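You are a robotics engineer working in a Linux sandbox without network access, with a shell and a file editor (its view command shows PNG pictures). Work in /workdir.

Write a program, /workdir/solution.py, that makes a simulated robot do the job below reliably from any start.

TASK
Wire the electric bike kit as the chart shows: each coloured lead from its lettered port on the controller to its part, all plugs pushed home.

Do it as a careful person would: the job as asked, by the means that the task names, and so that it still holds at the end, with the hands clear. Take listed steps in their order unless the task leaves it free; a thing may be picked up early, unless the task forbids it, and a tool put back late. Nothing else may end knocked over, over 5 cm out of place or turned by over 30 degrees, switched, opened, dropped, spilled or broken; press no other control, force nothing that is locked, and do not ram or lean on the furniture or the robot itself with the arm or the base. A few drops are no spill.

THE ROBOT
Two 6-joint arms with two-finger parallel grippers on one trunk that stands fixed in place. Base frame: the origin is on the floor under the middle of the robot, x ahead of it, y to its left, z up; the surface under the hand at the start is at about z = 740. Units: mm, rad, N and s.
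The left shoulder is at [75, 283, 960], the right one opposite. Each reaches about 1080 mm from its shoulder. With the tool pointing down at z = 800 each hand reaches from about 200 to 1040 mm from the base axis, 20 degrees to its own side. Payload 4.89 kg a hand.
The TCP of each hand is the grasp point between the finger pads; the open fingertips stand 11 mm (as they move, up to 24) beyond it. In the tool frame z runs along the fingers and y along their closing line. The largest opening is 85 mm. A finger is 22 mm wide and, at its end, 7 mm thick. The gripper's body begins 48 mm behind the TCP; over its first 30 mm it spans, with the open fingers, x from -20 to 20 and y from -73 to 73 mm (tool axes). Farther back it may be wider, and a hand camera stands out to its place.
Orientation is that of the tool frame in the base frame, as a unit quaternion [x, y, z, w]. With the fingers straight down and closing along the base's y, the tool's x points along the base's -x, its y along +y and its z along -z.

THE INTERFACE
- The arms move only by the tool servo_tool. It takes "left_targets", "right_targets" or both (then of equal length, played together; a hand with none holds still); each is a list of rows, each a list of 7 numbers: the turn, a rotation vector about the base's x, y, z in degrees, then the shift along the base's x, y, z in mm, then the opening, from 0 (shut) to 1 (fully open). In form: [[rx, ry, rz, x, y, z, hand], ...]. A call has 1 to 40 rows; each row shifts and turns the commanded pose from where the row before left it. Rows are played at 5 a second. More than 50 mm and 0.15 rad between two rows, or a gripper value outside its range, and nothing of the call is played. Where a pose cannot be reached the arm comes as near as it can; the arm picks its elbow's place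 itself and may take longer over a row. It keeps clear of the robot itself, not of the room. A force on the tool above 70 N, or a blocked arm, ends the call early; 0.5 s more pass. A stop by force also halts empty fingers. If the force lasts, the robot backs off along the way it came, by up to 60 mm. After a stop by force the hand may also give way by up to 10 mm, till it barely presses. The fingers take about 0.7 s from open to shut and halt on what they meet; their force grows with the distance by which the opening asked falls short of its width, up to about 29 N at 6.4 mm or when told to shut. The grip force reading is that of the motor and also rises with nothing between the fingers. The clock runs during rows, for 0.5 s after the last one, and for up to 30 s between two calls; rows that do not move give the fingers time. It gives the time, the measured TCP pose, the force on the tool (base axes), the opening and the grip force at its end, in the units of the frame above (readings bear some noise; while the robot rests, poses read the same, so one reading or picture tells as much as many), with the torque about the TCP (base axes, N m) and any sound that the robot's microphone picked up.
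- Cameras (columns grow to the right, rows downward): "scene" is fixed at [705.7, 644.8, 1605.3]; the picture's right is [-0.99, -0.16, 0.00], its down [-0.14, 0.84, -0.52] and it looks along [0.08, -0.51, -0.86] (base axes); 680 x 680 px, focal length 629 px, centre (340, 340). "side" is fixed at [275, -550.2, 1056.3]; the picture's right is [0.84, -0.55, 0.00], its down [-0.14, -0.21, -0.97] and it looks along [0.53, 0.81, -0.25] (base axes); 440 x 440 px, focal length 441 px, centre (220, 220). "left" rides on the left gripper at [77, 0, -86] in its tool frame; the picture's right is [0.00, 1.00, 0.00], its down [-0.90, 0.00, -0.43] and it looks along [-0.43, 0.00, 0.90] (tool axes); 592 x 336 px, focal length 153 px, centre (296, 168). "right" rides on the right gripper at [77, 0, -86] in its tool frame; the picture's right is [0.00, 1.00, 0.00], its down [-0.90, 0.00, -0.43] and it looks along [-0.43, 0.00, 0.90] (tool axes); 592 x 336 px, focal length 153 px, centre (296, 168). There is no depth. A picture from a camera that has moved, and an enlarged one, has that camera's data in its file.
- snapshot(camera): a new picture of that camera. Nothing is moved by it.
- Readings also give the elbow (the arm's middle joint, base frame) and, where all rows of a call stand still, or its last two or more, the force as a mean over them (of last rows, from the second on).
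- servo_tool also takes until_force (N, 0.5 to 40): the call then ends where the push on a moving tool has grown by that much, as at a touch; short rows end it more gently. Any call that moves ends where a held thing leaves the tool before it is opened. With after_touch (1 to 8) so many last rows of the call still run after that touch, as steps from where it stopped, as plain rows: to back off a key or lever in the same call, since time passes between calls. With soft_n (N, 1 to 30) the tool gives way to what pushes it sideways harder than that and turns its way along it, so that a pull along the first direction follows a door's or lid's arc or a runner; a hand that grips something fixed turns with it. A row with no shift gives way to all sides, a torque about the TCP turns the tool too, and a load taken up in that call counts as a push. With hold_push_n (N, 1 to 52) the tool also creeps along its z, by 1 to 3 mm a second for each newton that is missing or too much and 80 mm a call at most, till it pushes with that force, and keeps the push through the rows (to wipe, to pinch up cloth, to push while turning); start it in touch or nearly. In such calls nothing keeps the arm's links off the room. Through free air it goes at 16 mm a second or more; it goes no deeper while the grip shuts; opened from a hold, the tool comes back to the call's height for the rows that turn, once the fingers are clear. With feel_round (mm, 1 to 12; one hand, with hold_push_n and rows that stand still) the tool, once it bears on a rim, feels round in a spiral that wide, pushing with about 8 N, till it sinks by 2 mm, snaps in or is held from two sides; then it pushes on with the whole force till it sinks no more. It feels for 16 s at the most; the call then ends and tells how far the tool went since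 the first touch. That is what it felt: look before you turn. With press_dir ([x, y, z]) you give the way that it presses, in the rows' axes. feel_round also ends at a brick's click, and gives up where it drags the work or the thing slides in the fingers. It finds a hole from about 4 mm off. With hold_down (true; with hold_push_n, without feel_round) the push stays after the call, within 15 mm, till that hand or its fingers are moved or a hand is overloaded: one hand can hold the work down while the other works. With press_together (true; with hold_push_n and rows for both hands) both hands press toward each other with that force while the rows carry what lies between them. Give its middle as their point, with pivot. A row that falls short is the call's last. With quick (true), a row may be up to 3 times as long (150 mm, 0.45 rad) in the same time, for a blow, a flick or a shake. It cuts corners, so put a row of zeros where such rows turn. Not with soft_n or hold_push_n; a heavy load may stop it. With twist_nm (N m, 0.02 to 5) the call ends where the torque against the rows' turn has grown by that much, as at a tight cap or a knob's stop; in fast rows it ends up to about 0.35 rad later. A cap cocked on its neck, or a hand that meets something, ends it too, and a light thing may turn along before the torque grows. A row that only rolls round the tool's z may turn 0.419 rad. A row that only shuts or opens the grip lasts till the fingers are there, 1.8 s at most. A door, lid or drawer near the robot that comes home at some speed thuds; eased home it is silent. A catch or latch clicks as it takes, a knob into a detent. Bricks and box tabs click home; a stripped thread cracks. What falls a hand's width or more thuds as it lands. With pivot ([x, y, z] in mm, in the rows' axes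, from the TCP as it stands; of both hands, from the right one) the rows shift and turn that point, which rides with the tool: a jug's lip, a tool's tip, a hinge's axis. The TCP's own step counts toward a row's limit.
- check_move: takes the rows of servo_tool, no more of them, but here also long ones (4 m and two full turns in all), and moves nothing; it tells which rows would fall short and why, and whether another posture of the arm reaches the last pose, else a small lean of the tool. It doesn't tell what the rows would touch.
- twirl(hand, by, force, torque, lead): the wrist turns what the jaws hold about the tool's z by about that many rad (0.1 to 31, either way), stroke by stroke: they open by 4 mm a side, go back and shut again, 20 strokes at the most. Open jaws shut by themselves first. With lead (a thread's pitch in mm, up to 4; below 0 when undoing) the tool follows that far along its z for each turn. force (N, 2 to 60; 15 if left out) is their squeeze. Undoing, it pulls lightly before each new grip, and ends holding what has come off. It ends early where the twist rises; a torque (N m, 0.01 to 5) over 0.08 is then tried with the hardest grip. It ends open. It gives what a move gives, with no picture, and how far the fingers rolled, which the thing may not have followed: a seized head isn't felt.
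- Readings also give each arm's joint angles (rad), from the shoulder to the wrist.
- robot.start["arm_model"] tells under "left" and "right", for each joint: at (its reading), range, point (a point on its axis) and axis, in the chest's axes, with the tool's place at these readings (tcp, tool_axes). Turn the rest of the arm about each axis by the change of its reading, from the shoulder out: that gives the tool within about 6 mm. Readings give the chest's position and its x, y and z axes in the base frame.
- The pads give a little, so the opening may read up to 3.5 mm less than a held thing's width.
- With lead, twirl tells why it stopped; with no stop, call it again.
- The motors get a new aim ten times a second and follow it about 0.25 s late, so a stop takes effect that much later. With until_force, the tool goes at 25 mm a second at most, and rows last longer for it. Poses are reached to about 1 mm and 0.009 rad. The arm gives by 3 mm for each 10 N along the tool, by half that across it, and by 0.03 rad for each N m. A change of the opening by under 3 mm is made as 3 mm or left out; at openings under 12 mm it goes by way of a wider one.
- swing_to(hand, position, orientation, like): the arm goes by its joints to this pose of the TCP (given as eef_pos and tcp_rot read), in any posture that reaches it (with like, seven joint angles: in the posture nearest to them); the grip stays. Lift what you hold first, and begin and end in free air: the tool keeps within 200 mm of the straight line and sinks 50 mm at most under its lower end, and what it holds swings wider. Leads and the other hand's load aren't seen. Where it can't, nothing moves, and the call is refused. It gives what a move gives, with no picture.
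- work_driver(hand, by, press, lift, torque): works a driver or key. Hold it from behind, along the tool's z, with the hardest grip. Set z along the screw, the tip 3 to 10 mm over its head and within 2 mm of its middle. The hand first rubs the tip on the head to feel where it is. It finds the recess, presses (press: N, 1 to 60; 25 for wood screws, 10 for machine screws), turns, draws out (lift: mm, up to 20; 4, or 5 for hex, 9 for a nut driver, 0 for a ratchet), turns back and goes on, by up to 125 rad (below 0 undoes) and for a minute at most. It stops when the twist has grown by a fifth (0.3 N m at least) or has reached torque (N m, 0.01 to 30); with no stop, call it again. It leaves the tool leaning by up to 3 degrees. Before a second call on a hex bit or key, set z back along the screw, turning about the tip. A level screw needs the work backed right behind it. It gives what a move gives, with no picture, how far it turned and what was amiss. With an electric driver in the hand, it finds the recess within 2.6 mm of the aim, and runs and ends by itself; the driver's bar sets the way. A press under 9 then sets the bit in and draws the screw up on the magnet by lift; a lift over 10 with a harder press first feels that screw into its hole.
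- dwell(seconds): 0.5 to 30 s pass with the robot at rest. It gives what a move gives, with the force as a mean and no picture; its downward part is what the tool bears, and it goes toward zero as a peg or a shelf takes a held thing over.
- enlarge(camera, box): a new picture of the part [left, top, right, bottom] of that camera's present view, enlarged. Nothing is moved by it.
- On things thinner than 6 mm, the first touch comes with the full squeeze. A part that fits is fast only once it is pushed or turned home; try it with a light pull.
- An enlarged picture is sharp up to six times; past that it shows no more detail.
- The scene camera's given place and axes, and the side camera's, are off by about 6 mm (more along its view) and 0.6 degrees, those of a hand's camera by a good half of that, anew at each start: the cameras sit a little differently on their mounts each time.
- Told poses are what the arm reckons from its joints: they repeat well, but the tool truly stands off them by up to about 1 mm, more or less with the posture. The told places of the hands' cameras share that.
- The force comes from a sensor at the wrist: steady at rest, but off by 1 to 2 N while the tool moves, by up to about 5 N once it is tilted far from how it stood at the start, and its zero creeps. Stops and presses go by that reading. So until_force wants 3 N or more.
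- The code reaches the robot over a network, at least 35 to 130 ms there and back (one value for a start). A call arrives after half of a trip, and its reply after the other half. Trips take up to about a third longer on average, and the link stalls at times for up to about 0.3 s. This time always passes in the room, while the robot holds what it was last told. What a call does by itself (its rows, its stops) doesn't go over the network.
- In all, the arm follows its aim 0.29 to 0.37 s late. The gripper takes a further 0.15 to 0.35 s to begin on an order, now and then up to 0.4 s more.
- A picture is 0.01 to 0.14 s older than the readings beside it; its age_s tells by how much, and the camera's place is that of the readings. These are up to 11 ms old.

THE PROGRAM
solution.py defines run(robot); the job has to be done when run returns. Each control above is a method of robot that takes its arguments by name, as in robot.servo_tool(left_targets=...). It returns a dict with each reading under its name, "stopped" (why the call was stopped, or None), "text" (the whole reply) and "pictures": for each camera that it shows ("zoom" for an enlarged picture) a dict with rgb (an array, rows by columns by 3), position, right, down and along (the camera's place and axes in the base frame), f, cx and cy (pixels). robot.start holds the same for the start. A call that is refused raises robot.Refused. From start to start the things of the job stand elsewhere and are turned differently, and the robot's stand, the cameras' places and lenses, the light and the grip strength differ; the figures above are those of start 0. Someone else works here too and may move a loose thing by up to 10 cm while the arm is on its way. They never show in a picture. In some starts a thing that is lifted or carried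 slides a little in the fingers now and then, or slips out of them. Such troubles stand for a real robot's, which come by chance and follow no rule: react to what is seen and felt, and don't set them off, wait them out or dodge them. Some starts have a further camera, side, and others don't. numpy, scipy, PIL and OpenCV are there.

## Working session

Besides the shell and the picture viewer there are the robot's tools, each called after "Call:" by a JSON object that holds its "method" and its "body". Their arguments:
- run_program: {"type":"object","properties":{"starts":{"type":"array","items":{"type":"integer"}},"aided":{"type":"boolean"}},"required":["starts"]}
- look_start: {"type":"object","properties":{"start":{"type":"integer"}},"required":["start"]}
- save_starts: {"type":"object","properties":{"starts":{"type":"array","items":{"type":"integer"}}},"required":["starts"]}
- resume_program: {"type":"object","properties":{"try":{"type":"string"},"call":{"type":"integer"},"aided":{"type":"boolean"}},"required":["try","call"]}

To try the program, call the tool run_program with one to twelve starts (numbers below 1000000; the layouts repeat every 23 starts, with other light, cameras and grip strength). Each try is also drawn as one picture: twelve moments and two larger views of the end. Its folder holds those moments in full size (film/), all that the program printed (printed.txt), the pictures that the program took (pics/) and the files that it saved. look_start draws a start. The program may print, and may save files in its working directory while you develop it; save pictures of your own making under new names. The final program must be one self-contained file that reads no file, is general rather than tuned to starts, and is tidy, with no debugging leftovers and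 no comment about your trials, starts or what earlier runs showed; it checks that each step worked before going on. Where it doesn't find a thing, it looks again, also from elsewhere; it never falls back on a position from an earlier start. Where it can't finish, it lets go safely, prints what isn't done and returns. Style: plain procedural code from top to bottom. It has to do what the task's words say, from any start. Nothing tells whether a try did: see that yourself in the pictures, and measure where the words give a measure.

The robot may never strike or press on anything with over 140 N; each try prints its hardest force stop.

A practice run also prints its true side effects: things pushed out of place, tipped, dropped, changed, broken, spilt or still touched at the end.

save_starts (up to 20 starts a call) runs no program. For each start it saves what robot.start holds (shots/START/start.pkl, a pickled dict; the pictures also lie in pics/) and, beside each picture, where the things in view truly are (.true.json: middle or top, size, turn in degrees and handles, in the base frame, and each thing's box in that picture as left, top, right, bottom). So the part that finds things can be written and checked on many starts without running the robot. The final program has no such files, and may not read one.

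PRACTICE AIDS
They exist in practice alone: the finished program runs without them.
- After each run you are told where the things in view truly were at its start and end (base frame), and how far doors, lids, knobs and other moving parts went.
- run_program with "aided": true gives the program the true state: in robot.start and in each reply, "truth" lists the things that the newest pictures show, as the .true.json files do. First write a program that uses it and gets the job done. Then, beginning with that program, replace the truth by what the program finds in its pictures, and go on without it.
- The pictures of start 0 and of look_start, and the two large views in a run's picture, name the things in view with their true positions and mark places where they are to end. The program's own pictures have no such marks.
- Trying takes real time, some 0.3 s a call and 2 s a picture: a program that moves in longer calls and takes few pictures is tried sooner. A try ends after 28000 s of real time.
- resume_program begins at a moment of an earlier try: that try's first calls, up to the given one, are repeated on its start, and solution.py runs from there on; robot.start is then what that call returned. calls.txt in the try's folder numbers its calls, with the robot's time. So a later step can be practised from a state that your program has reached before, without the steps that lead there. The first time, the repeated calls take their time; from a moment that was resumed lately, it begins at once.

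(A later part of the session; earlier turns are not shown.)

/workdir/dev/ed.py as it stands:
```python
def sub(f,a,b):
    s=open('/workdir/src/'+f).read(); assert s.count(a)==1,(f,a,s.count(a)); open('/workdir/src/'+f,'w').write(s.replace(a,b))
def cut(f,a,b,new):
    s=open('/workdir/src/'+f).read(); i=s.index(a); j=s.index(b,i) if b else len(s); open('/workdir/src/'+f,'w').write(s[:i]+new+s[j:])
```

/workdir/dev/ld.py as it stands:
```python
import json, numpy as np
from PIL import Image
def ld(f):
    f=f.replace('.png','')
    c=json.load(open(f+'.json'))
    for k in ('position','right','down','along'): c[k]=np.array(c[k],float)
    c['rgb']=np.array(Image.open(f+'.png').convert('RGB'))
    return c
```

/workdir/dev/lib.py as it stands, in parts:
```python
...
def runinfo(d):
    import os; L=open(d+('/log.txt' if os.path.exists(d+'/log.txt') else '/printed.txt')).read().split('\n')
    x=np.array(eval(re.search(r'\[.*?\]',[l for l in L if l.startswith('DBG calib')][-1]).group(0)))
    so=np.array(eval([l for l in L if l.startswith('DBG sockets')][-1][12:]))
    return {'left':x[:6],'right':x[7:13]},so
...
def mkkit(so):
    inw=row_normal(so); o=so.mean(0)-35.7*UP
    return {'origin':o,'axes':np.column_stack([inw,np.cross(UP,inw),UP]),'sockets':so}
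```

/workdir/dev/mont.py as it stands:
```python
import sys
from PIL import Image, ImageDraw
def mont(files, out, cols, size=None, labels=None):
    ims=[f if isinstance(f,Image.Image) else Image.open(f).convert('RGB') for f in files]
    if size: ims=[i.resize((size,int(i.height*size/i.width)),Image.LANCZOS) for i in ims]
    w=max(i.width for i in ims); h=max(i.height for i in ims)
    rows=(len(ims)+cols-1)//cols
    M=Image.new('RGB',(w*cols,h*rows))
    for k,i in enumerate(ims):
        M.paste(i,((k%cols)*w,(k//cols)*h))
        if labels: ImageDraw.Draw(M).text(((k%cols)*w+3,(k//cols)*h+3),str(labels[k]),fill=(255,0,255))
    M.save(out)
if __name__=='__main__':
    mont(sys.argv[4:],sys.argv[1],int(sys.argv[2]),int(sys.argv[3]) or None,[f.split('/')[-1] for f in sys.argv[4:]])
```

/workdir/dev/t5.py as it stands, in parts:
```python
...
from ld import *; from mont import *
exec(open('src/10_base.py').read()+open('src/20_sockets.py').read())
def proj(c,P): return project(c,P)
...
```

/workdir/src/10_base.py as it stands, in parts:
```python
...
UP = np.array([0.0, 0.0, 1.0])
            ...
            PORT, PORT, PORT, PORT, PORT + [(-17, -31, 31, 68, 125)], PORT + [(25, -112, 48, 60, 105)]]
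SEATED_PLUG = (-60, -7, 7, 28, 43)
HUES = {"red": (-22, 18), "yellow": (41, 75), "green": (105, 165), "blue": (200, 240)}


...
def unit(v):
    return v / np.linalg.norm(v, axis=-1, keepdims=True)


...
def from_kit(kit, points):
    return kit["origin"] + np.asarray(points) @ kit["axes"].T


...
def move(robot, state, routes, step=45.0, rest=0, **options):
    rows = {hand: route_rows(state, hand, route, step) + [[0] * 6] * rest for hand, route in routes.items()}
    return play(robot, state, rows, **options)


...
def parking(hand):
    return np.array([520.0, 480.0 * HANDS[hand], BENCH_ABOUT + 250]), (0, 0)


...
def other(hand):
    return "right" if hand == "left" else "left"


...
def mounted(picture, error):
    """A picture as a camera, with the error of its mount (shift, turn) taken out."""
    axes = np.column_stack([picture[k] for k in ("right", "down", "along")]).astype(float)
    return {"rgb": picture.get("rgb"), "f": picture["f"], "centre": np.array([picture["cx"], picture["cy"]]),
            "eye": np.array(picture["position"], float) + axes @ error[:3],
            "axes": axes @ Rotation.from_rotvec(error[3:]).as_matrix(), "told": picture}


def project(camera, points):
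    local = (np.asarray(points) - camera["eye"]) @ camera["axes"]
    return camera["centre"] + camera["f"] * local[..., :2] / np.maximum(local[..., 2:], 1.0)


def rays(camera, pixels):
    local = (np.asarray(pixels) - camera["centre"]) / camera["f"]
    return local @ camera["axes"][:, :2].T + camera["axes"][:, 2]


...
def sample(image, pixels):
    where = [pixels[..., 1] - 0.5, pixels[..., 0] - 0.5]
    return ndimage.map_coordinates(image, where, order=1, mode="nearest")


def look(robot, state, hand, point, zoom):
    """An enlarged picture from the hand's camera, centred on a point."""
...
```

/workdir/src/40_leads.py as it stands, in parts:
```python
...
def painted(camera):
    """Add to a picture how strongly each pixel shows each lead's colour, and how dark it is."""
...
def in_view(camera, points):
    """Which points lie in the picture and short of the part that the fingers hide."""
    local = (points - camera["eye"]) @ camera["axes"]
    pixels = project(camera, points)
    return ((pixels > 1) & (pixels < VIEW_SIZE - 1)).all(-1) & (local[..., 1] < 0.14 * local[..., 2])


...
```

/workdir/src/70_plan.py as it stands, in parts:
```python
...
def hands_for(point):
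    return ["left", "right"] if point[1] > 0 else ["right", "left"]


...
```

Call:
{"method": "run_program", "body": {"starts": [13,0,4,7]}}

```text
start 13: the program ran to its end; ended at 582 s after 324 calls; force stops 0; side effects: none; picture: runs/014_start13/film.png
truly, at the start (base frame, mm): green lead middle [792.0, 61.0, 742.0]; green plug middle [793.0, 270.0, 746.0], turned 3.0 degrees; green plug middle [752.0, -143.0, 746.0], turned -22.0 degrees; yellow lead middle [643.0, 10.0, 742.0]; yellow plug middle [645.0, 220.0, 746.0], turned -1.0 degrees; yellow plug middle [641.0, -200.0, 746.0], turned -1.0 degrees; red lead middle [815.0, -109.0, 742.0]; red plug middle [820.0, 100.0, 746.0], turned -2.0 degrees; red plug middle [804.0, -319.0, 746.0], turned -2.0 degrees; blue lead middle [694.0, 34.0, 742.0]; blue plug middle [708.0, 243.0, 746.0], turned -4.0 degrees; blue plug middle [680.0, -175.0, 746.0], turned -4.0 degrees
truly, at the end (base frame, mm): green lead middle [732.0, 73.0, 766.0]; green plug middle [833.0, 113.0, 776.0], turned -90.0 degrees; green plug middle [833.0, 9.0, 776.0], turned 90.0 degrees; yellow lead middle [727.0, -114.0, 758.0]; yellow plug middle [833.0, -27.0, 776.0], turned -90.0 degrees; yellow plug middle [833.0, -200.0, 776.0], turned 90.0 degrees; red lead middle [748.0, 69.0, 756.0]; red plug middle [833.0, 210.0, 776.0], turned -90.0 degrees; red plug middle [833.0, -63.0, 776.0], turned 90.0 degrees; blue lead middle [731.0, -193.0, 758.0]; blue plug middle [833.0, -99.0, 776.0], turned -90.0 degrees; blue plug middle [833.0, -305.0, 776.0], turned 90.0 degrees
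seated 8 steps 14

start 0: the program ran to its end; ended at 565 s after 313 calls; force stops 1, the hardest at 70 N; side effects: none; picture: runs/014_start0/film.png
truly, at the start (base frame, mm): green lead middle [743.0, 218.0, 747.0]; green plug middle [731.0, 427.0, 746.0], turned -177.0 degrees; green plug middle [765.0, 9.0, 746.0], turned -174.0 degrees; yellow lead middle [665.0, 49.0, 742.0]; yellow plug middle [648.0, 258.0, 746.0], turned 5.0 degrees; yellow plug middle [682.0, -160.0, 746.0], turned 5.0 degrees; red lead middle [764.0, 122.0, 744.0]; red plug middle [759.0, 328.0, 746.0], turned 13.0 degrees; red plug middle [730.0, -84.0, 746.0], turned -7.0 degrees; blue lead middle [763.0, 106.0, 742.0]; blue plug middle [700.0, 305.0, 746.0], turned 17.0 degrees; blue plug middle [808.0, -98.0, 746.0], turned 12.0 degrees
truly, at the end (base frame, mm): green lead middle [725.0, 203.0, 760.0]; green plug middle [833.0, 263.0, 776.0], turned 89.0 degrees; green plug middle [833.0, 159.0, 776.0], turned -91.0 degrees; yellow lead middle [648.0, -21.0, 727.0]; yellow plug middle [564.0, 1.0, 582.0], turned 108.0 degrees; yellow plug middle [833.0, -49.0, 776.0], turned 89.0 degrees; red lead middle [746.0, 221.0, 756.0]; red plug middle [833.0, 360.0, 776.0], turned -90.0 degrees; red plug middle [833.0, 87.0, 776.0], turned 90.0 degrees; blue lead middle [732.0, -50.0, 757.0]; blue plug middle [833.0, 51.0, 776.0], turned -89.0 degrees; blue plug middle [833.0, -155.0, 776.0], turned 89.0 degrees
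seated 7 steps 13

start 4: the program ran to its end; ended at 567 s after 307 calls; force stops 0; side effects: none; picture: runs/014_start4/film.png
truly, at the start (base frame, mm): green lead middle [769.0, 107.0, 742.0]; green plug middle [787.0, 316.0, 746.0], turned -5.0 degrees; green plug middle [750.0, -102.0, 746.0], turned -5.0 degrees; yellow lead middle [655.0, 151.0, 742.0]; yellow plug middle [669.0, 360.0, 746.0], turned -4.0 degrees; yellow plug middle [641.0, -59.0, 746.0], turned -4.0 degrees; red lead middle [821.0, 75.0, 742.0]; red plug middle [830.0, 284.0, 746.0], turned -2.0 degrees; red plug middle [812.0, -135.0, 746.0], turned -2.0 degrees; blue lead middle [665.0, -6.0, 742.0]; blue plug middle [687.0, 203.0, 746.0], turned -6.0 degrees; blue plug middle [641.0, -214.0, 746.0], turned -6.0 degrees
truly, at the end (base frame, mm): green lead middle [731.0, 181.0, 759.0]; green plug middle [833.0, 213.0, 776.0], turned -90.0 degrees; green plug middle [833.0, 109.0, 776.0], turned 90.0 degrees; yellow lead middle [736.0, -29.0, 760.0]; yellow plug middle [833.0, 73.0, 776.0], turned -90.0 degrees; yellow plug middle [833.0, -100.0, 776.0], turned 90.0 degrees; red lead middle [746.0, 170.0, 755.0]; red plug middle [833.0, 310.0, 776.0], turned -90.0 degrees; red plug middle [833.0, 37.0, 776.0], turned 90.0 degrees; blue lead middle [731.0, -97.0, 757.0]; blue plug middle [833.0, 1.0, 776.0], turned -89.0 degrees; blue plug middle [833.0, -205.0, 776.0], turned 90.0 degrees
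seated 8 steps 13

start 7: the program ran to its end; ended at 837 s after 462 calls; force stops 0; side effects: none; picture: runs/014_start7/film.png
truly, at the start (base frame, mm): green lead middle [767.0, 210.0, 744.0]; green plug middle [738.0, 418.0, 746.0], turned 9.0 degrees; green plug middle [801.0, 4.0, 746.0], turned 6.0 degrees; yellow lead middle [630.0, 69.0, 742.0]; yellow plug middle [629.0, 279.0, 746.0], turned 0.0 degrees; yellow plug middle [630.0, -141.0, 746.0], turned 0.0 degrees; red lead middle [825.0, -47.0, 742.0]; red plug middle [806.0, 162.0, 746.0], turned 6.0 degrees; red plug middle [845.0, -256.0, 746.0], turned 5.0 degrees; blue lead middle [769.0, 90.0, 742.0]; blue plug middle [808.0, 295.0, 746.0], turned -6.0 degrees; blue plug middle [742.0, -116.0, 746.0], turned 2.0 degrees
truly, at the end (base frame, mm): green lead middle [723.0, 220.0, 758.0]; green plug middle [833.0, 263.0, 776.0], turned -90.0 degrees; green plug middle [833.0, 159.0, 776.0], turned 90.0 degrees; yellow lead middle [727.0, 35.0, 758.0]; yellow plug middle [833.0, 123.0, 776.0], turned -90.0 degrees; yellow plug middle [833.0, -50.0, 776.0], turned 90.0 degrees; red lead middle [746.0, 219.0, 763.0]; red plug middle [833.0, 360.0, 776.0], turned -90.0 degrees; red plug middle [833.0, 87.0, 776.0], turned 91.0 degrees; blue lead middle [731.0, -51.0, 757.0]; blue plug middle [833.0, 51.0, 776.0], turned -89.0 degrees; blue plug middle [833.0, -155.0, 776.0], turned 90.0 degrees
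seated 8 steps 22
```

```bash
cd /workdir; cat > dev/brief.py <<'E'
import sys,re
for d in sys.argv[1:]:
    out=[];cur=''
    for l in open(d+'/log.txt'):
        l=l.strip()
        if l.startswith('SURVEY'): out.append(cur);cur='#'+l.split()[-1]
        elif l.startswith('CONNECT'): cur+=' C '+l[8:]
        elif l.startswith('FREE'): cur+=' F '+' '.join(l.split()[1:7])
        elif l.startswith('connect?') and 'False' in l: cur+=' x'+l.split()[1][0]+l.split()[2]+':'+''.join(c for c,v in zip('AYTKL',re.findall('True|False',l)) if v=='False')
        elif l.startswith('call'):
            if 'UF' not in l or 'pop' in l or 'thud' in l: cur+=' !'+re.sub(r'stopped in row \d+ \(\w+ hand\): ','',l[5:])[:90]
        elif l.startswith('grip0'): cur+=' g0'+l[5:].replace(', 0.0,','').replace(', -0.0,','')
        elif l.startswith('grip'): cur+=' g'+' '.join(l.split()[1:5])+' '+' '.join(l.split()[6:])
        elif l.startswith('pushed'): cur+=' p'+' '.join(l.split()[1:4])
        elif l.startswith('SEATED'): cur+=' OK'
        elif l.startswith(('plug','pic','DBG','closed','connect?')): pass
        elif l.startswith('ring'): cur+=' noring' if 'None' in l else ''
        else: cur+=' '+l
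    print(d);print('\n'.join(out[1:]+[cur]))
E
python3 dev/brief.py runs/014_start0 runs/014_start7 | cut -c1-260; python3 dev/mont.py v/a.png 3 600 $(ls runs/014_start0/d*map.jpg | head -18)
```

```text
runs/014_start0
#1 F right blue 7 rake 2.0 140.78 rake 0.81
#2 xb7:K xr0:L xg2:L C left green 1 short 0.14 g0 [0.2 23.8] 24.34 g[0.2, -0.8, 23.8] 23.89 1.0 12.0 p[15.2, -0.4, -0.1] OK
#5 F right blue 7 lift 6.4 0.87 relocate -0.83 12.8
#6 xg2:L C left red 0 short 0.44 g0 [-0.3 23.6] 23.93 g[1.2, -1.0, 23.0] 21.56 1.0 12.0 p[13.5, 0.0, 0.2] OK
#9 xg2:L xr4:L C right blue 7 short 0.04 g0 [0.1 23.2] 24.09 g[2.6, -0.7, 22.3] 24.15 1.0 12.0 p[14.2, 0.0, 0.6] OK
#12 C left green 2 short 0.24 g0 [-0.5 23.4] 23.71 g[1.1, -0.8, 22.8] 23.84 1.0 12.0 p[14.1, -0.9, 0.6] OK
#15 C left blue 5 short 0.15 g0 [-0.6 22.9] 33.02 g[-1.8, -0.6, 23.5] 30.81 1.0 12.0 p[13.9, 0.4, 0.5] OK
#18 xr4:L C right yellow 6 short -0.06 g0 [-0.5 23.6] 23.87 g[3.2, -0.7, 22.2] 24.18 1.0 12.4 p[12.6, -0.1, 0.3] OK
#21 xr4:L C left yellow 3 short 0.04 g0 [-0.4 23.7] 24.0 g[-0.0, -0.7, 23.5] 23.66 1.0 12.0 p[14.2, -0.6, 0.1] OK
#24 xr4:L F left red 4 lift 6.4 0.81 !432.6 the force on the tool passed its limit at 70 N (the readings are from after the  [] relocate 1.29 14.0
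#25 xr4:L F left red 4 lift 2.0 60.03 relocate 1.4 3.2 !478.7  ['heard: pop']
#26 LOST 3 C left red 4 short 0.04 g0 [-0.1 23.8] 24.09 g[0.1, -0.8, 23.6] 21.68 1.0 12.0 p[14.9, -0.7, 0.0] OK
#29 xy3:AY F right yellow 3 lift 2.0 44.89 relocate 0.9 2.4
#30
runs/014_start7
#1 F left blue 5 rake 6.4 51.4 rake -0.05
#2 F left red 0 rake 6.4 51.4 rake -0.15
#3 F left green 2 lift 2.0 59.29 relocate 0.33 2.7
#4 F left red 0 lift 6.4 0.73 relocate 0.18 12.2
#5 F right red 4 rake 2.0 141.18 rake 0.85
#6 xr4:K C left green 1 short -1.02 g0 [-0.6 23.3] 23.79 g[-2.0, 0.6, 23.8] 22.96 1.0 12.9 p[17.1, -0.1, -1.2] OK
#9 C left green 2 short -0.72 g0 [-0.2 23.2] 23.86 g[-1.3, 0.6, 23.6] 22.66 1.0 12.2 p[16.1, 0.0, -0.3] OK
#12 xr4:K xb5:K C right blue 7 short 0.38 g0 [-0.3 23.5] 24.25 g[-0.3, 0.6, 23.5] 23.61 1.0 12.9 p[14.6, 0.4, -0.7] OK
#15 F right red 4 lift 2.0 170.76 relocate 1.13 3.4
#16 F right red 4 lift 2.0 191.5 relocate 1.13 3.0
#17 xb5:L xr4:KL xr0:L C left yellow 3 short -0.92 g0 [-0.7 23.8] 23.83 g[-2.0, 0.6, 24.3] 22.66 1.0 12.9 p[16.7, -0.1, -0.5] OK
#20 xb5:L C right yellow 6 short 0.18 g0 [-0.1 23.3] 24.35 g[-0.5, 0.5, 23.4] 23.85 1.0 12.2 p[14.6, 0.3, 0.2] OK
#23 xb5:L xr4:KL xr0:L F left blue 5 lift 2.0 120.77 relocate 0.73 3.4
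#24 xb5:L xr4:KL xr0:L F left blue 5 lift 2.0 100.09 relocate 0.33 3.4
#25 xb5:L xr4:KL xr0:L F left blue 5 lift 2.0 50.99 relocate 0.33 3.4
#26 C left blue 5 short -1.02 g0 [-1.2 23.8] 24.04 g[-2.2, 1.1, 24.2] 23.58 1.0 12.2 p[14.8, 0.5, -0.1] OK
#29 xr4:KL xr0:L F right red 4 lift 2.0 150.2 relocate 1.13 3.4
#30 xr4:TL xr0:L F right red 4 lift 2.0 99.68 relocate 1.13 2.7
#31 xr4:L xr0:L F right red 4 lift 2.0 79.62 relocate 1.23 2.3
#32 C left red 4 short -1.02 g0 [-1.2 23.9] 23.94 g[-1.8, 0.4, 24.1] 23.03 1.0 12.2 p[15.0, -1.1, -0.1] OK
#35 xr0:L F left red 0 lift 2.0 42.72 relocate 0.43 2.7
#36 C left red 0 short -1.02 g0 [-0.6 23.9] 23.88 g[-1.7, 0.4, 24.3] 23.57 1.0 12.2 p[16.4, -0.4, 0.2] OK
#39
```

View /workdir/v/a.png

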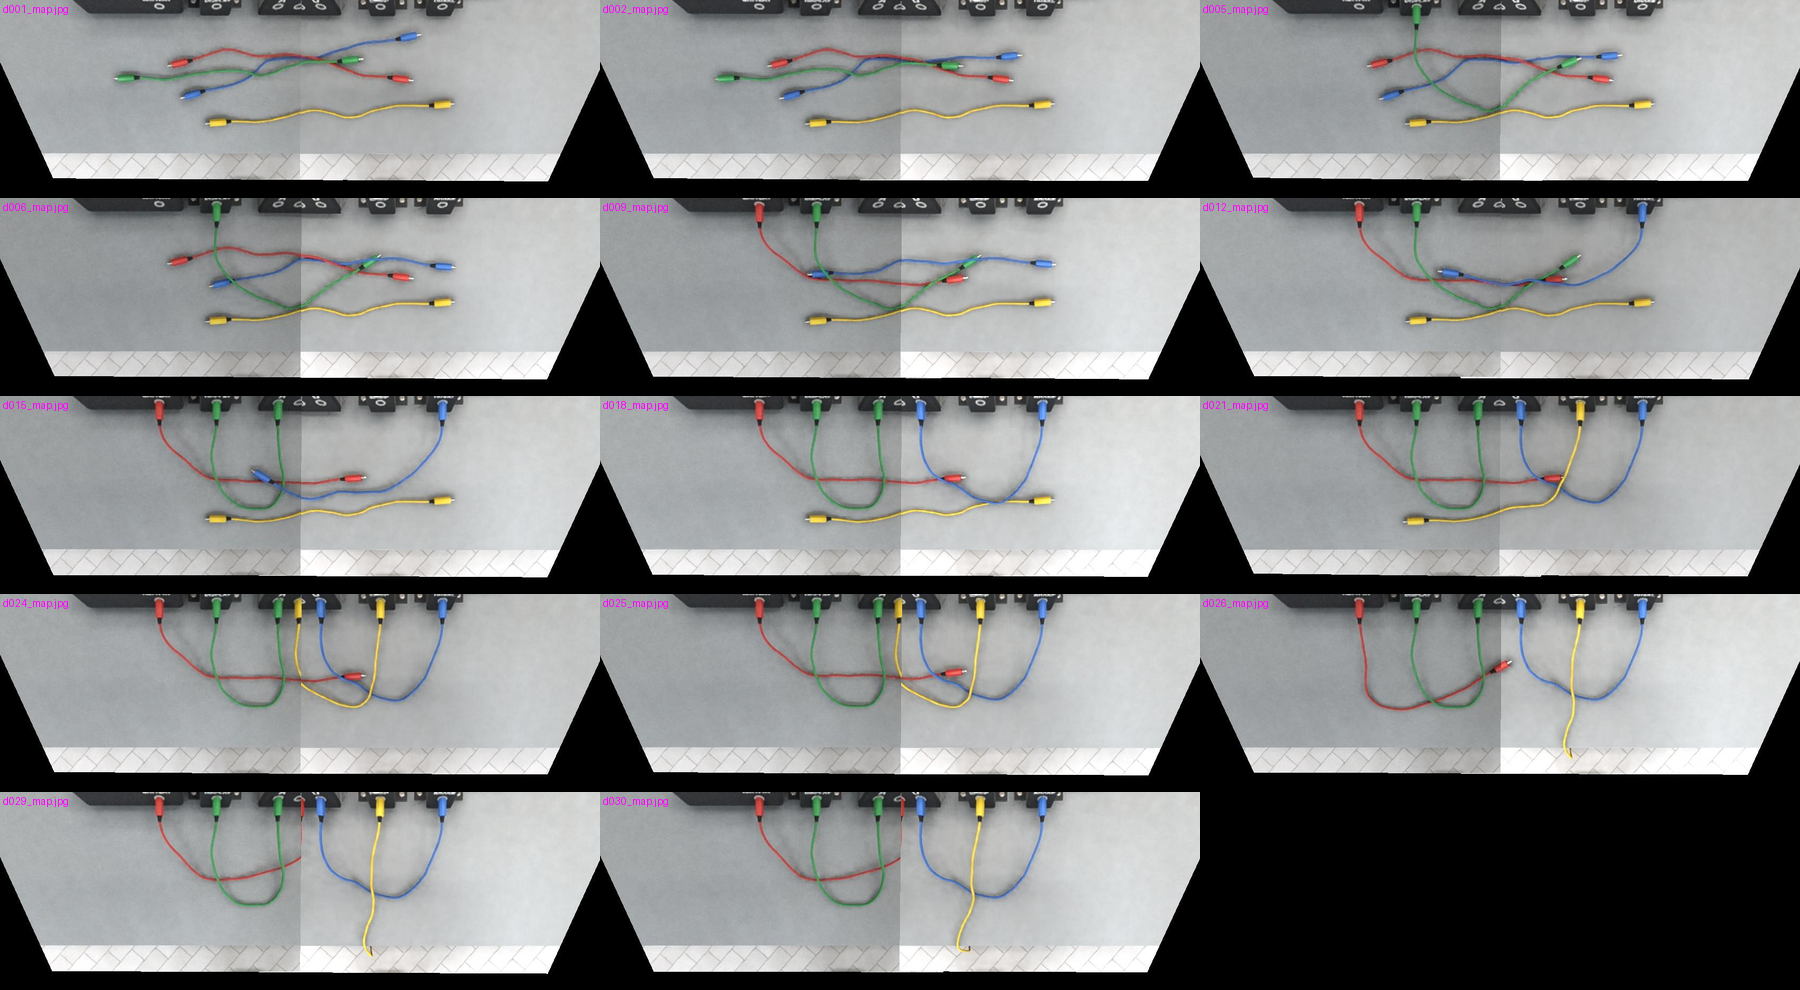

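```bash
cd /workdir && awk '$2>425 && $2<486 && $4!="enlarge"' runs/014_start0/calls.txt | tr '\n' ';'; echo; grep -A8 "^FREE left red 4" runs/014_start0/log.txt | cut -c1-220; nproc; for s in 13 0 4 7; do ls -l --time-style=full-iso runs/014_start$s/d001_map.jpg runs/014_start$s/log.txt runs/014_start$s/film.png| awk '{print $7,$9}'; done; python3 dev/mont.py v/a.png 3 600 $(ls runs/014_start7/d*map.jpg | head -21)
```

```text
238 426.7 s servo_tool;239 428.6 s servo_tool;240 430.9 s servo_tool;241 432.6 s servo_tool;242 437.5 s servo_tool;243 438.9 s servo_tool;244 441.2 s servo_tool;245 443.2 s servo_tool;246 444.7 s servo_tool;247 448.2 s servo_tool;250 450.3 s servo_tool;253 453.4 s servo_tool;254 454.4 s check_move;255 457.9 s servo_tool;256 459.8 s servo_tool;257 462.1 s servo_tool;258 463.8 s servo_tool;259 469.7 s servo_tool;260 471.0 s servo_tool;261 473.6 s servo_tool;262 476.4 s servo_tool;263 478.7 s servo_tool;264 482.1 s servo_tool;267 484.2 s servo_tool;
FREE left red 4 lift 6.4 0.81 ([722.4, 4.3, 768.7] (-81.45 0)) ([744.3, 84.3, 768.7] (-81.45 0))
   call 432.6 stopped in row 1 (left hand): the force on the tool passed its limit at 70 N (the readings are from after the  []
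   relocate 1.29 14.0
SURVEY pic 25
plugs [('red', 4, [730.0, 3.0, 745.0], -81, (0.98))]
 connect? red 4 [True, True, True, True, False]
FREE left red 4 lift 2.0 60.03 ([720.6, 61.0, 763.6] (-78.59 0)) ([727.2, 165.0, 763.6] (-78.59 0))
   relocate 1.4 3.2
   call 478.7  ['heard: pop']
SURVEY pic 26
LOST 3
plugs [('red', 4, [740.0, 103.0, 745.0], -61, (0.99)), ('yellow', 3, [535.0, -43.0, 743.0], 179, 0.0)]
 connect? red 4 [True, True, True, True, True]
CONNECT left red 4
   plug far [740.0, 102.6, 745.5] -61.15 0.99
2
05:25:37.934828422 runs/014_start13/d001_map.jpg
00:00:00.000000000 runs/014_start13/film.png
05:41:27.596267532 runs/014_start13/log.txt
05:25:41.146058535 runs/014_start0/d001_map.jpg
00:00:00.000000000 runs/014_start0/film.png
05:42:00.298099834 runs/014_start0/log.txt
05:25:42.212236971 runs/014_start4/d001_map.jpg
00:00:00.000000000 runs/014_start4/film.png
05:41:01.930097372 runs/014_start4/log.txt
05:25:39.510058466 runs/014_start7/d001_map.jpg
00:00:00.000000000 runs/014_start7/film.png
05:49:14.558118150 runs/014_start7/log.txt
```

View /workdir/v/a.png

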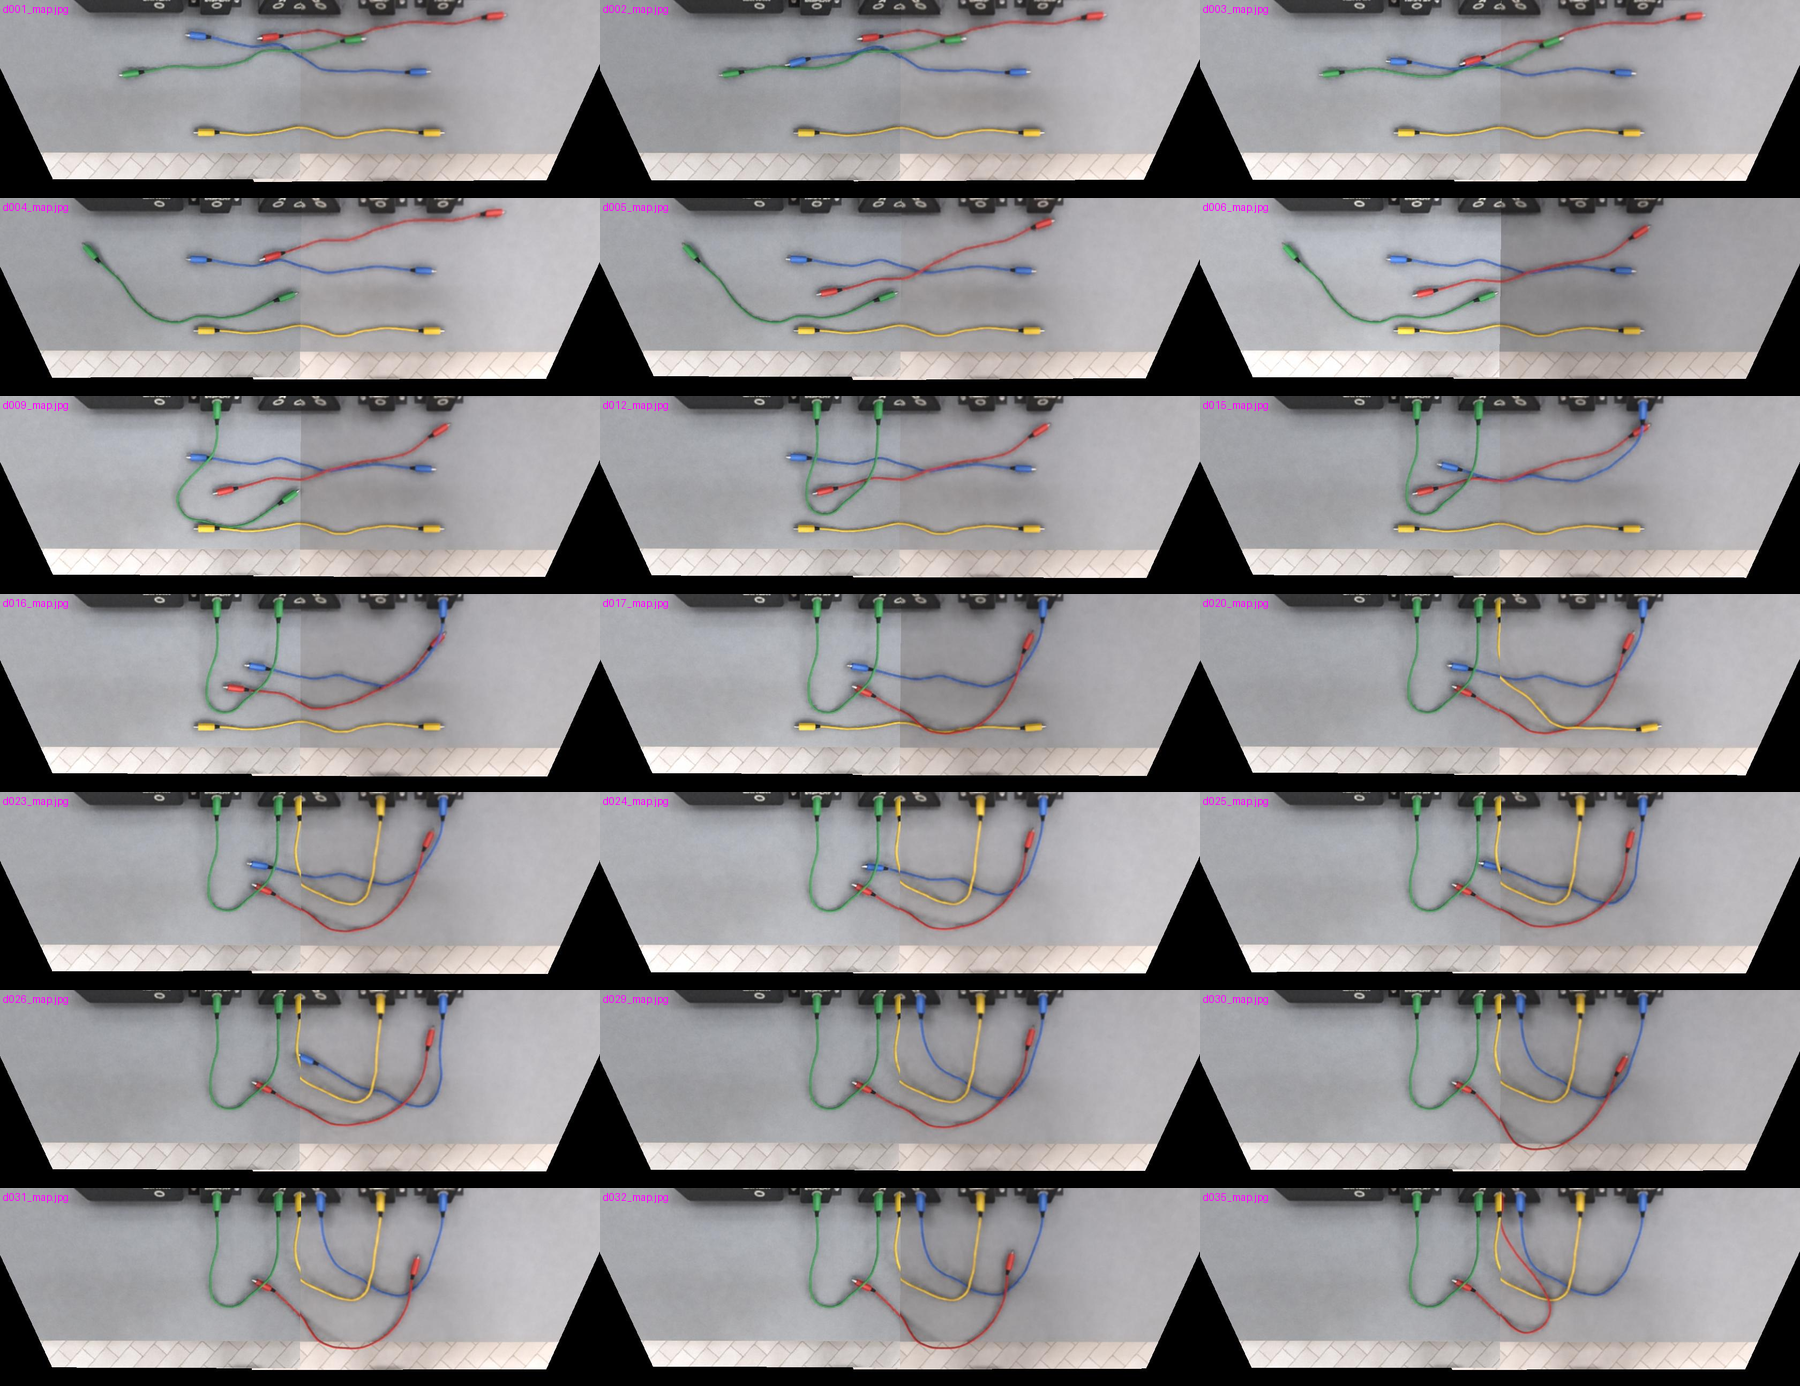

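```bash
cd /workdir && cat > src/45_chart.py <<'E'


# ---------------------------------------------------------------- the chart

def glyphs(patch):
    """The light lettering in a patch, cut to its outline and brought to a standard size."""
    dark, light = np.percentile(patch, [25, 97])
    ink = np.clip((patch - dark) / max(light - dark, 1e-3), 0, 1)
    labels, _ = ndimage.label(ink > 0.5)
    rim = np.unique(np.r_[labels[0], labels[-1], labels[:, 0], labels[:, -1], 0])
    kept = [k for k, area in enumerate(np.bincount(labels.ravel())) if k not in rim and area > 25]
    if not kept:
        return np.zeros(96 * 24)
    rows, columns = np.nonzero(np.isin(labels, kept))
    cut = ink[rows.min():rows.max() + 1, columns.min():columns.max() + 1].astype(np.float32)
    cut = cv2.GaussianBlur(cv2.resize(cut, (96, 24), interpolation=cv2.INTER_AREA), (0, 0), 1.5)
    return unit((cut - cut.mean()).ravel())


def socket_label(state, kit, views, socket):
    """The lettering above a socket, from the picture that shows it best."""
    half = 13 if socket in PORTS else 25
    up, left = np.meshgrid(np.arange(28, 9, -0.25), np.arange(half, -half, -0.25), indexing="ij")
    points = kit["sockets"][socket] + left[..., None] * kit["axes"][:, 1] + up[..., None] * UP
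    corners = points[[0, 0, -1, -1], [0, -1, -1, 0]]
    cameras = [mounted(camera["told"], state["mount"][hand]) for hand, camera in views]
    camera = max(cameras, key=lambda c: in_view(c, corners).all() * cv2.contourArea(np.float32(project(c, corners))))
    return glyphs(sample(camera["rgb"].mean(2), project(camera, points)))


def chart_bars(camera):
    """The left and right end of each coloured bar of the chart, in pixels; None unless all four show."""
    bars = {}
    for colour, paint in camera["paint"].items():
        labels, count = ndimage.label(cv2.blur(paint, (3, 3)) > 0.6)
        shapes = []
        for k in np.nonzero(np.bincount(labels.ravel())[1:] > 120)[0] + 1:
            pixels = np.argwhere(labels == k)[:, ::-1] + 0.5
            _, spread, axes = np.linalg.svd(pixels - pixels.mean(0), full_matrices=False)
            along = axes[0] * np.sign(axes[0] @ camera["axes"][1, :2])
            ends = np.percentile((pixels - pixels.mean(0)) @ along, [99, 1])
            if spread[0] > 6 * spread[1] and abs(along[0]) > 0.85:
                shapes.append((len(pixels), pixels.mean(0) + ends[:, None] * along))
        if not shapes:
            return None
        bars[colour] = max(shapes, key=lambda shape: shape[0])[1]
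    return bars


def chart_rows(camera):
    """For each colour the lettering of its port and of its part on the chart; None if it is not in view."""
    bars = chart_bars(camera)
    if bars is None:
        return None
    colours = sorted(bars, key=lambda colour: -rays(camera, bars[colour].mean(0))[2])
    flat = np.array([[end, row] for row in range(4) for end in (0.0, 1.0)])
    to_picture = cv2.findHomography(flat, np.concatenate([bars[colour] for colour in colours]))[0]

    def patch(left, right, row, half):
        grid = np.stack(np.meshgrid(np.arange(left, right, 0.005), row + np.arange(-half, half, 0.0125)), -1)
        return sample(camera["level"].mean(2), cv2.perspectiveTransform(grid, to_picture))

    return {colour: (glyphs(-patch(-0.3, -0.02, row, 0.46)), glyphs(patch(1.0, 1.85, row, 0.36)))
            for row, colour in enumerate(colours)}


def pair_off(written, labels):
    """Which label each piece of lettering matches; None unless one pairing is clearly the best."""
    likeness = np.array(written) @ np.array(labels).T
    orders = sorted(itertools.permutations(range(4)), key=lambda order: -likeness[range(4), order].sum())
    best, second = (likeness[range(4), order] for order in orders[:2])
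    dbg("   match", (100 * best).round(), round(best.sum() - second.sum(), 2))
    return orders[0] if best.min() > 0.3 and best.sum() - second.sum() > 0.15 else None


def read_chart(robot, state, kit, views):
    """For each colour its two sockets, left then right, as the chart shows them; None if it cannot be read."""
    labels = [socket_label(state, kit, views, socket) for socket in range(8)]
    hand = hands_for(kit["origin"])[0]
    for back, left, high, zoom in ((120, 0, 370, 2.4), (80, 90, 400, 2.4), (80, -90, 400, 2.4), (200, 0, 420, 1.8)):
        pose = (from_kit(kit, [-back, left, high]), (kit["yaw"], 50))
        move(robot, state, {hand: [pose], other(hand): [parking(other(hand))]}, rest=2)
        rows = chart_rows(painted(look(robot, state, hand, from_kit(kit, [300, 0, 150]), zoom)))
        if rows:
            ports = pair_off([port for port, _ in rows.values()], [labels[k] for k in PORTS])
            parts = pair_off([part for _, part in rows.values()], [labels[k] for k in PARTS])
            if ports and parts:
                return {colour: sorted((PORTS[port], PARTS[part])) for colour, port, part in zip(rows, ports, parts)}
    return None
E
cat > /tmp/p.py <<'E'
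exec(open('/workdir/dev/ed.py').read())
sub('10_base.py','SEATED_PLUG = (-60, -7, 7, 28, 43)\n','SEATED_PLUG = (-60, -7, 7, 28, 43)\nPORTS, PARTS = (2, 3, 4, 5), (0, 1, 6, 7)\n')
E
python3 /tmp/p.py
cat > /tmp/a.py <<'E'
exec(open('dev/lib.py').read())
dbg=lambda *a: print(*a,end=' ')
ims=[]
for s in [0]+list(range(12,23)):
    d=f'runs/011_start{s}'
    m,so=runinfo(d); kit=mkkit(so); state={'mount':m}
    fs=sorted(glob.glob(d+'/pics/*zoom.png'))
    pre=fs[:-5]; n=len(pre)-12
    hands=(['left']*3+['right']*3)*(n//6)+['left']*6+['right']*6
    views=[(h,mounted(ld(f),np.zeros(6))) for h,f in zip(hands,pre)]
    labels=[socket_label(state,kit,views,k) for k in range(8)]
    c=painted(mounted(ld(fs[-5]),np.zeros(6)))
    rows=chart_rows(c)
    if not rows: print(s,'none'); continue
    a=pair_off([p for p,_ in rows.values()],[labels[k] for k in PORTS]); b=pair_off([p for _,p in rows.values()],[labels[k] for k in PARTS])
    print(s,list(rows),a,b)
    G=[labels[k] for k in PORTS]+[p for p,_ in rows.values()]+[labels[k] for k in (1,6,0,7)]+[p for _,p in rows.values()]
    ims.append(np.hstack([np.pad(g.reshape(24,96),3) for g in G]))
Image.fromarray(np.clip(np.vstack(ims)*3000+110,0,255).astype(np.uint8)).save('v/a.png')
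E
python3 /tmp/a.py
```

```text
   match [70. 73. 78. 59.] 0.32    match [90. 99. 95. 97.] 1.26 0 ['green', 'yellow', 'red', 'blue'] (0, 1, 2, 3) (1, 2, 0, 3)
   match [63. 59. 69. 60.] 0.28    match [89. 97. 96. 97.] 1.22 12 ['green', 'yellow', 'red', 'blue'] (0, 1, 2, 3) (1, 2, 0, 3)
   match [70. 79. 82. 70.] 0.28    match [96. 98. 97. 96.] 1.27 13 ['green', 'yellow', 'red', 'blue'] (0, 1, 2, 3) (1, 2, 0, 3)
   match [65. 73. 80. 66.] 0.29    match [97. 99. 90. 98.] 1.24 14 ['green', 'yellow', 'red', 'blue'] (0, 1, 2, 3) (1, 2, 0, 3)
   match [66. 82. 83. 70.] 0.32    match [97. 96. 92. 91.] 1.24 15 ['green', 'yellow', 'red', 'blue'] (0, 1, 2, 3) (1, 2, 0, 3)
   match [72. 81. 85. 68.] 0.3    match [97. 97. 95. 93.] 1.31 16 ['green', 'yellow', 'red', 'blue'] (0, 1, 2, 3) (1, 2, 0, 3)
   match [67. 70. 75. 65.] 0.28    match [94. 92. 95. 79.] 1.24 17 ['green', 'yellow', 'red', 'blue'] (0, 1, 2, 3) (1, 2, 0, 3)
   match [62. 75. 77. 66.] 0.28    match [96. 99. 91. 95.] 1.2 18 ['green', 'yellow', 'red', 'blue'] (0, 1, 2, 3) (1, 2, 0, 3)
   match [66. 72. 79. 66.] 0.3    match [90. 98. 97. 95.] 1.31 19 ['green', 'yellow', 'red', 'blue'] (0, 1, 2, 3) (1, 2, 0, 3)
   match [67. 60. 73. 62.] 0.24    match [96. 98. 84. 97.] 1.17 20 ['green', 'yellow', 'red', 'blue'] (0, 1, 2, 3) (1, 2, 0, 3)
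   match [62. 63. 71. 51.] 0.23    match [97. 98. 96. 89.] 1.29 21 ['green', 'yellow', 'red', 'blue'] (0, 1, 2, 3) (1, 2, 0, 3)
   match [64. 78. 79. 61.] 0.29    match [97. 97. 97. 88.] 1.38 22 ['green', 'yellow', 'red', 'blue'] (0, 1, 2, 3) (1, 2, 0, 3)
```

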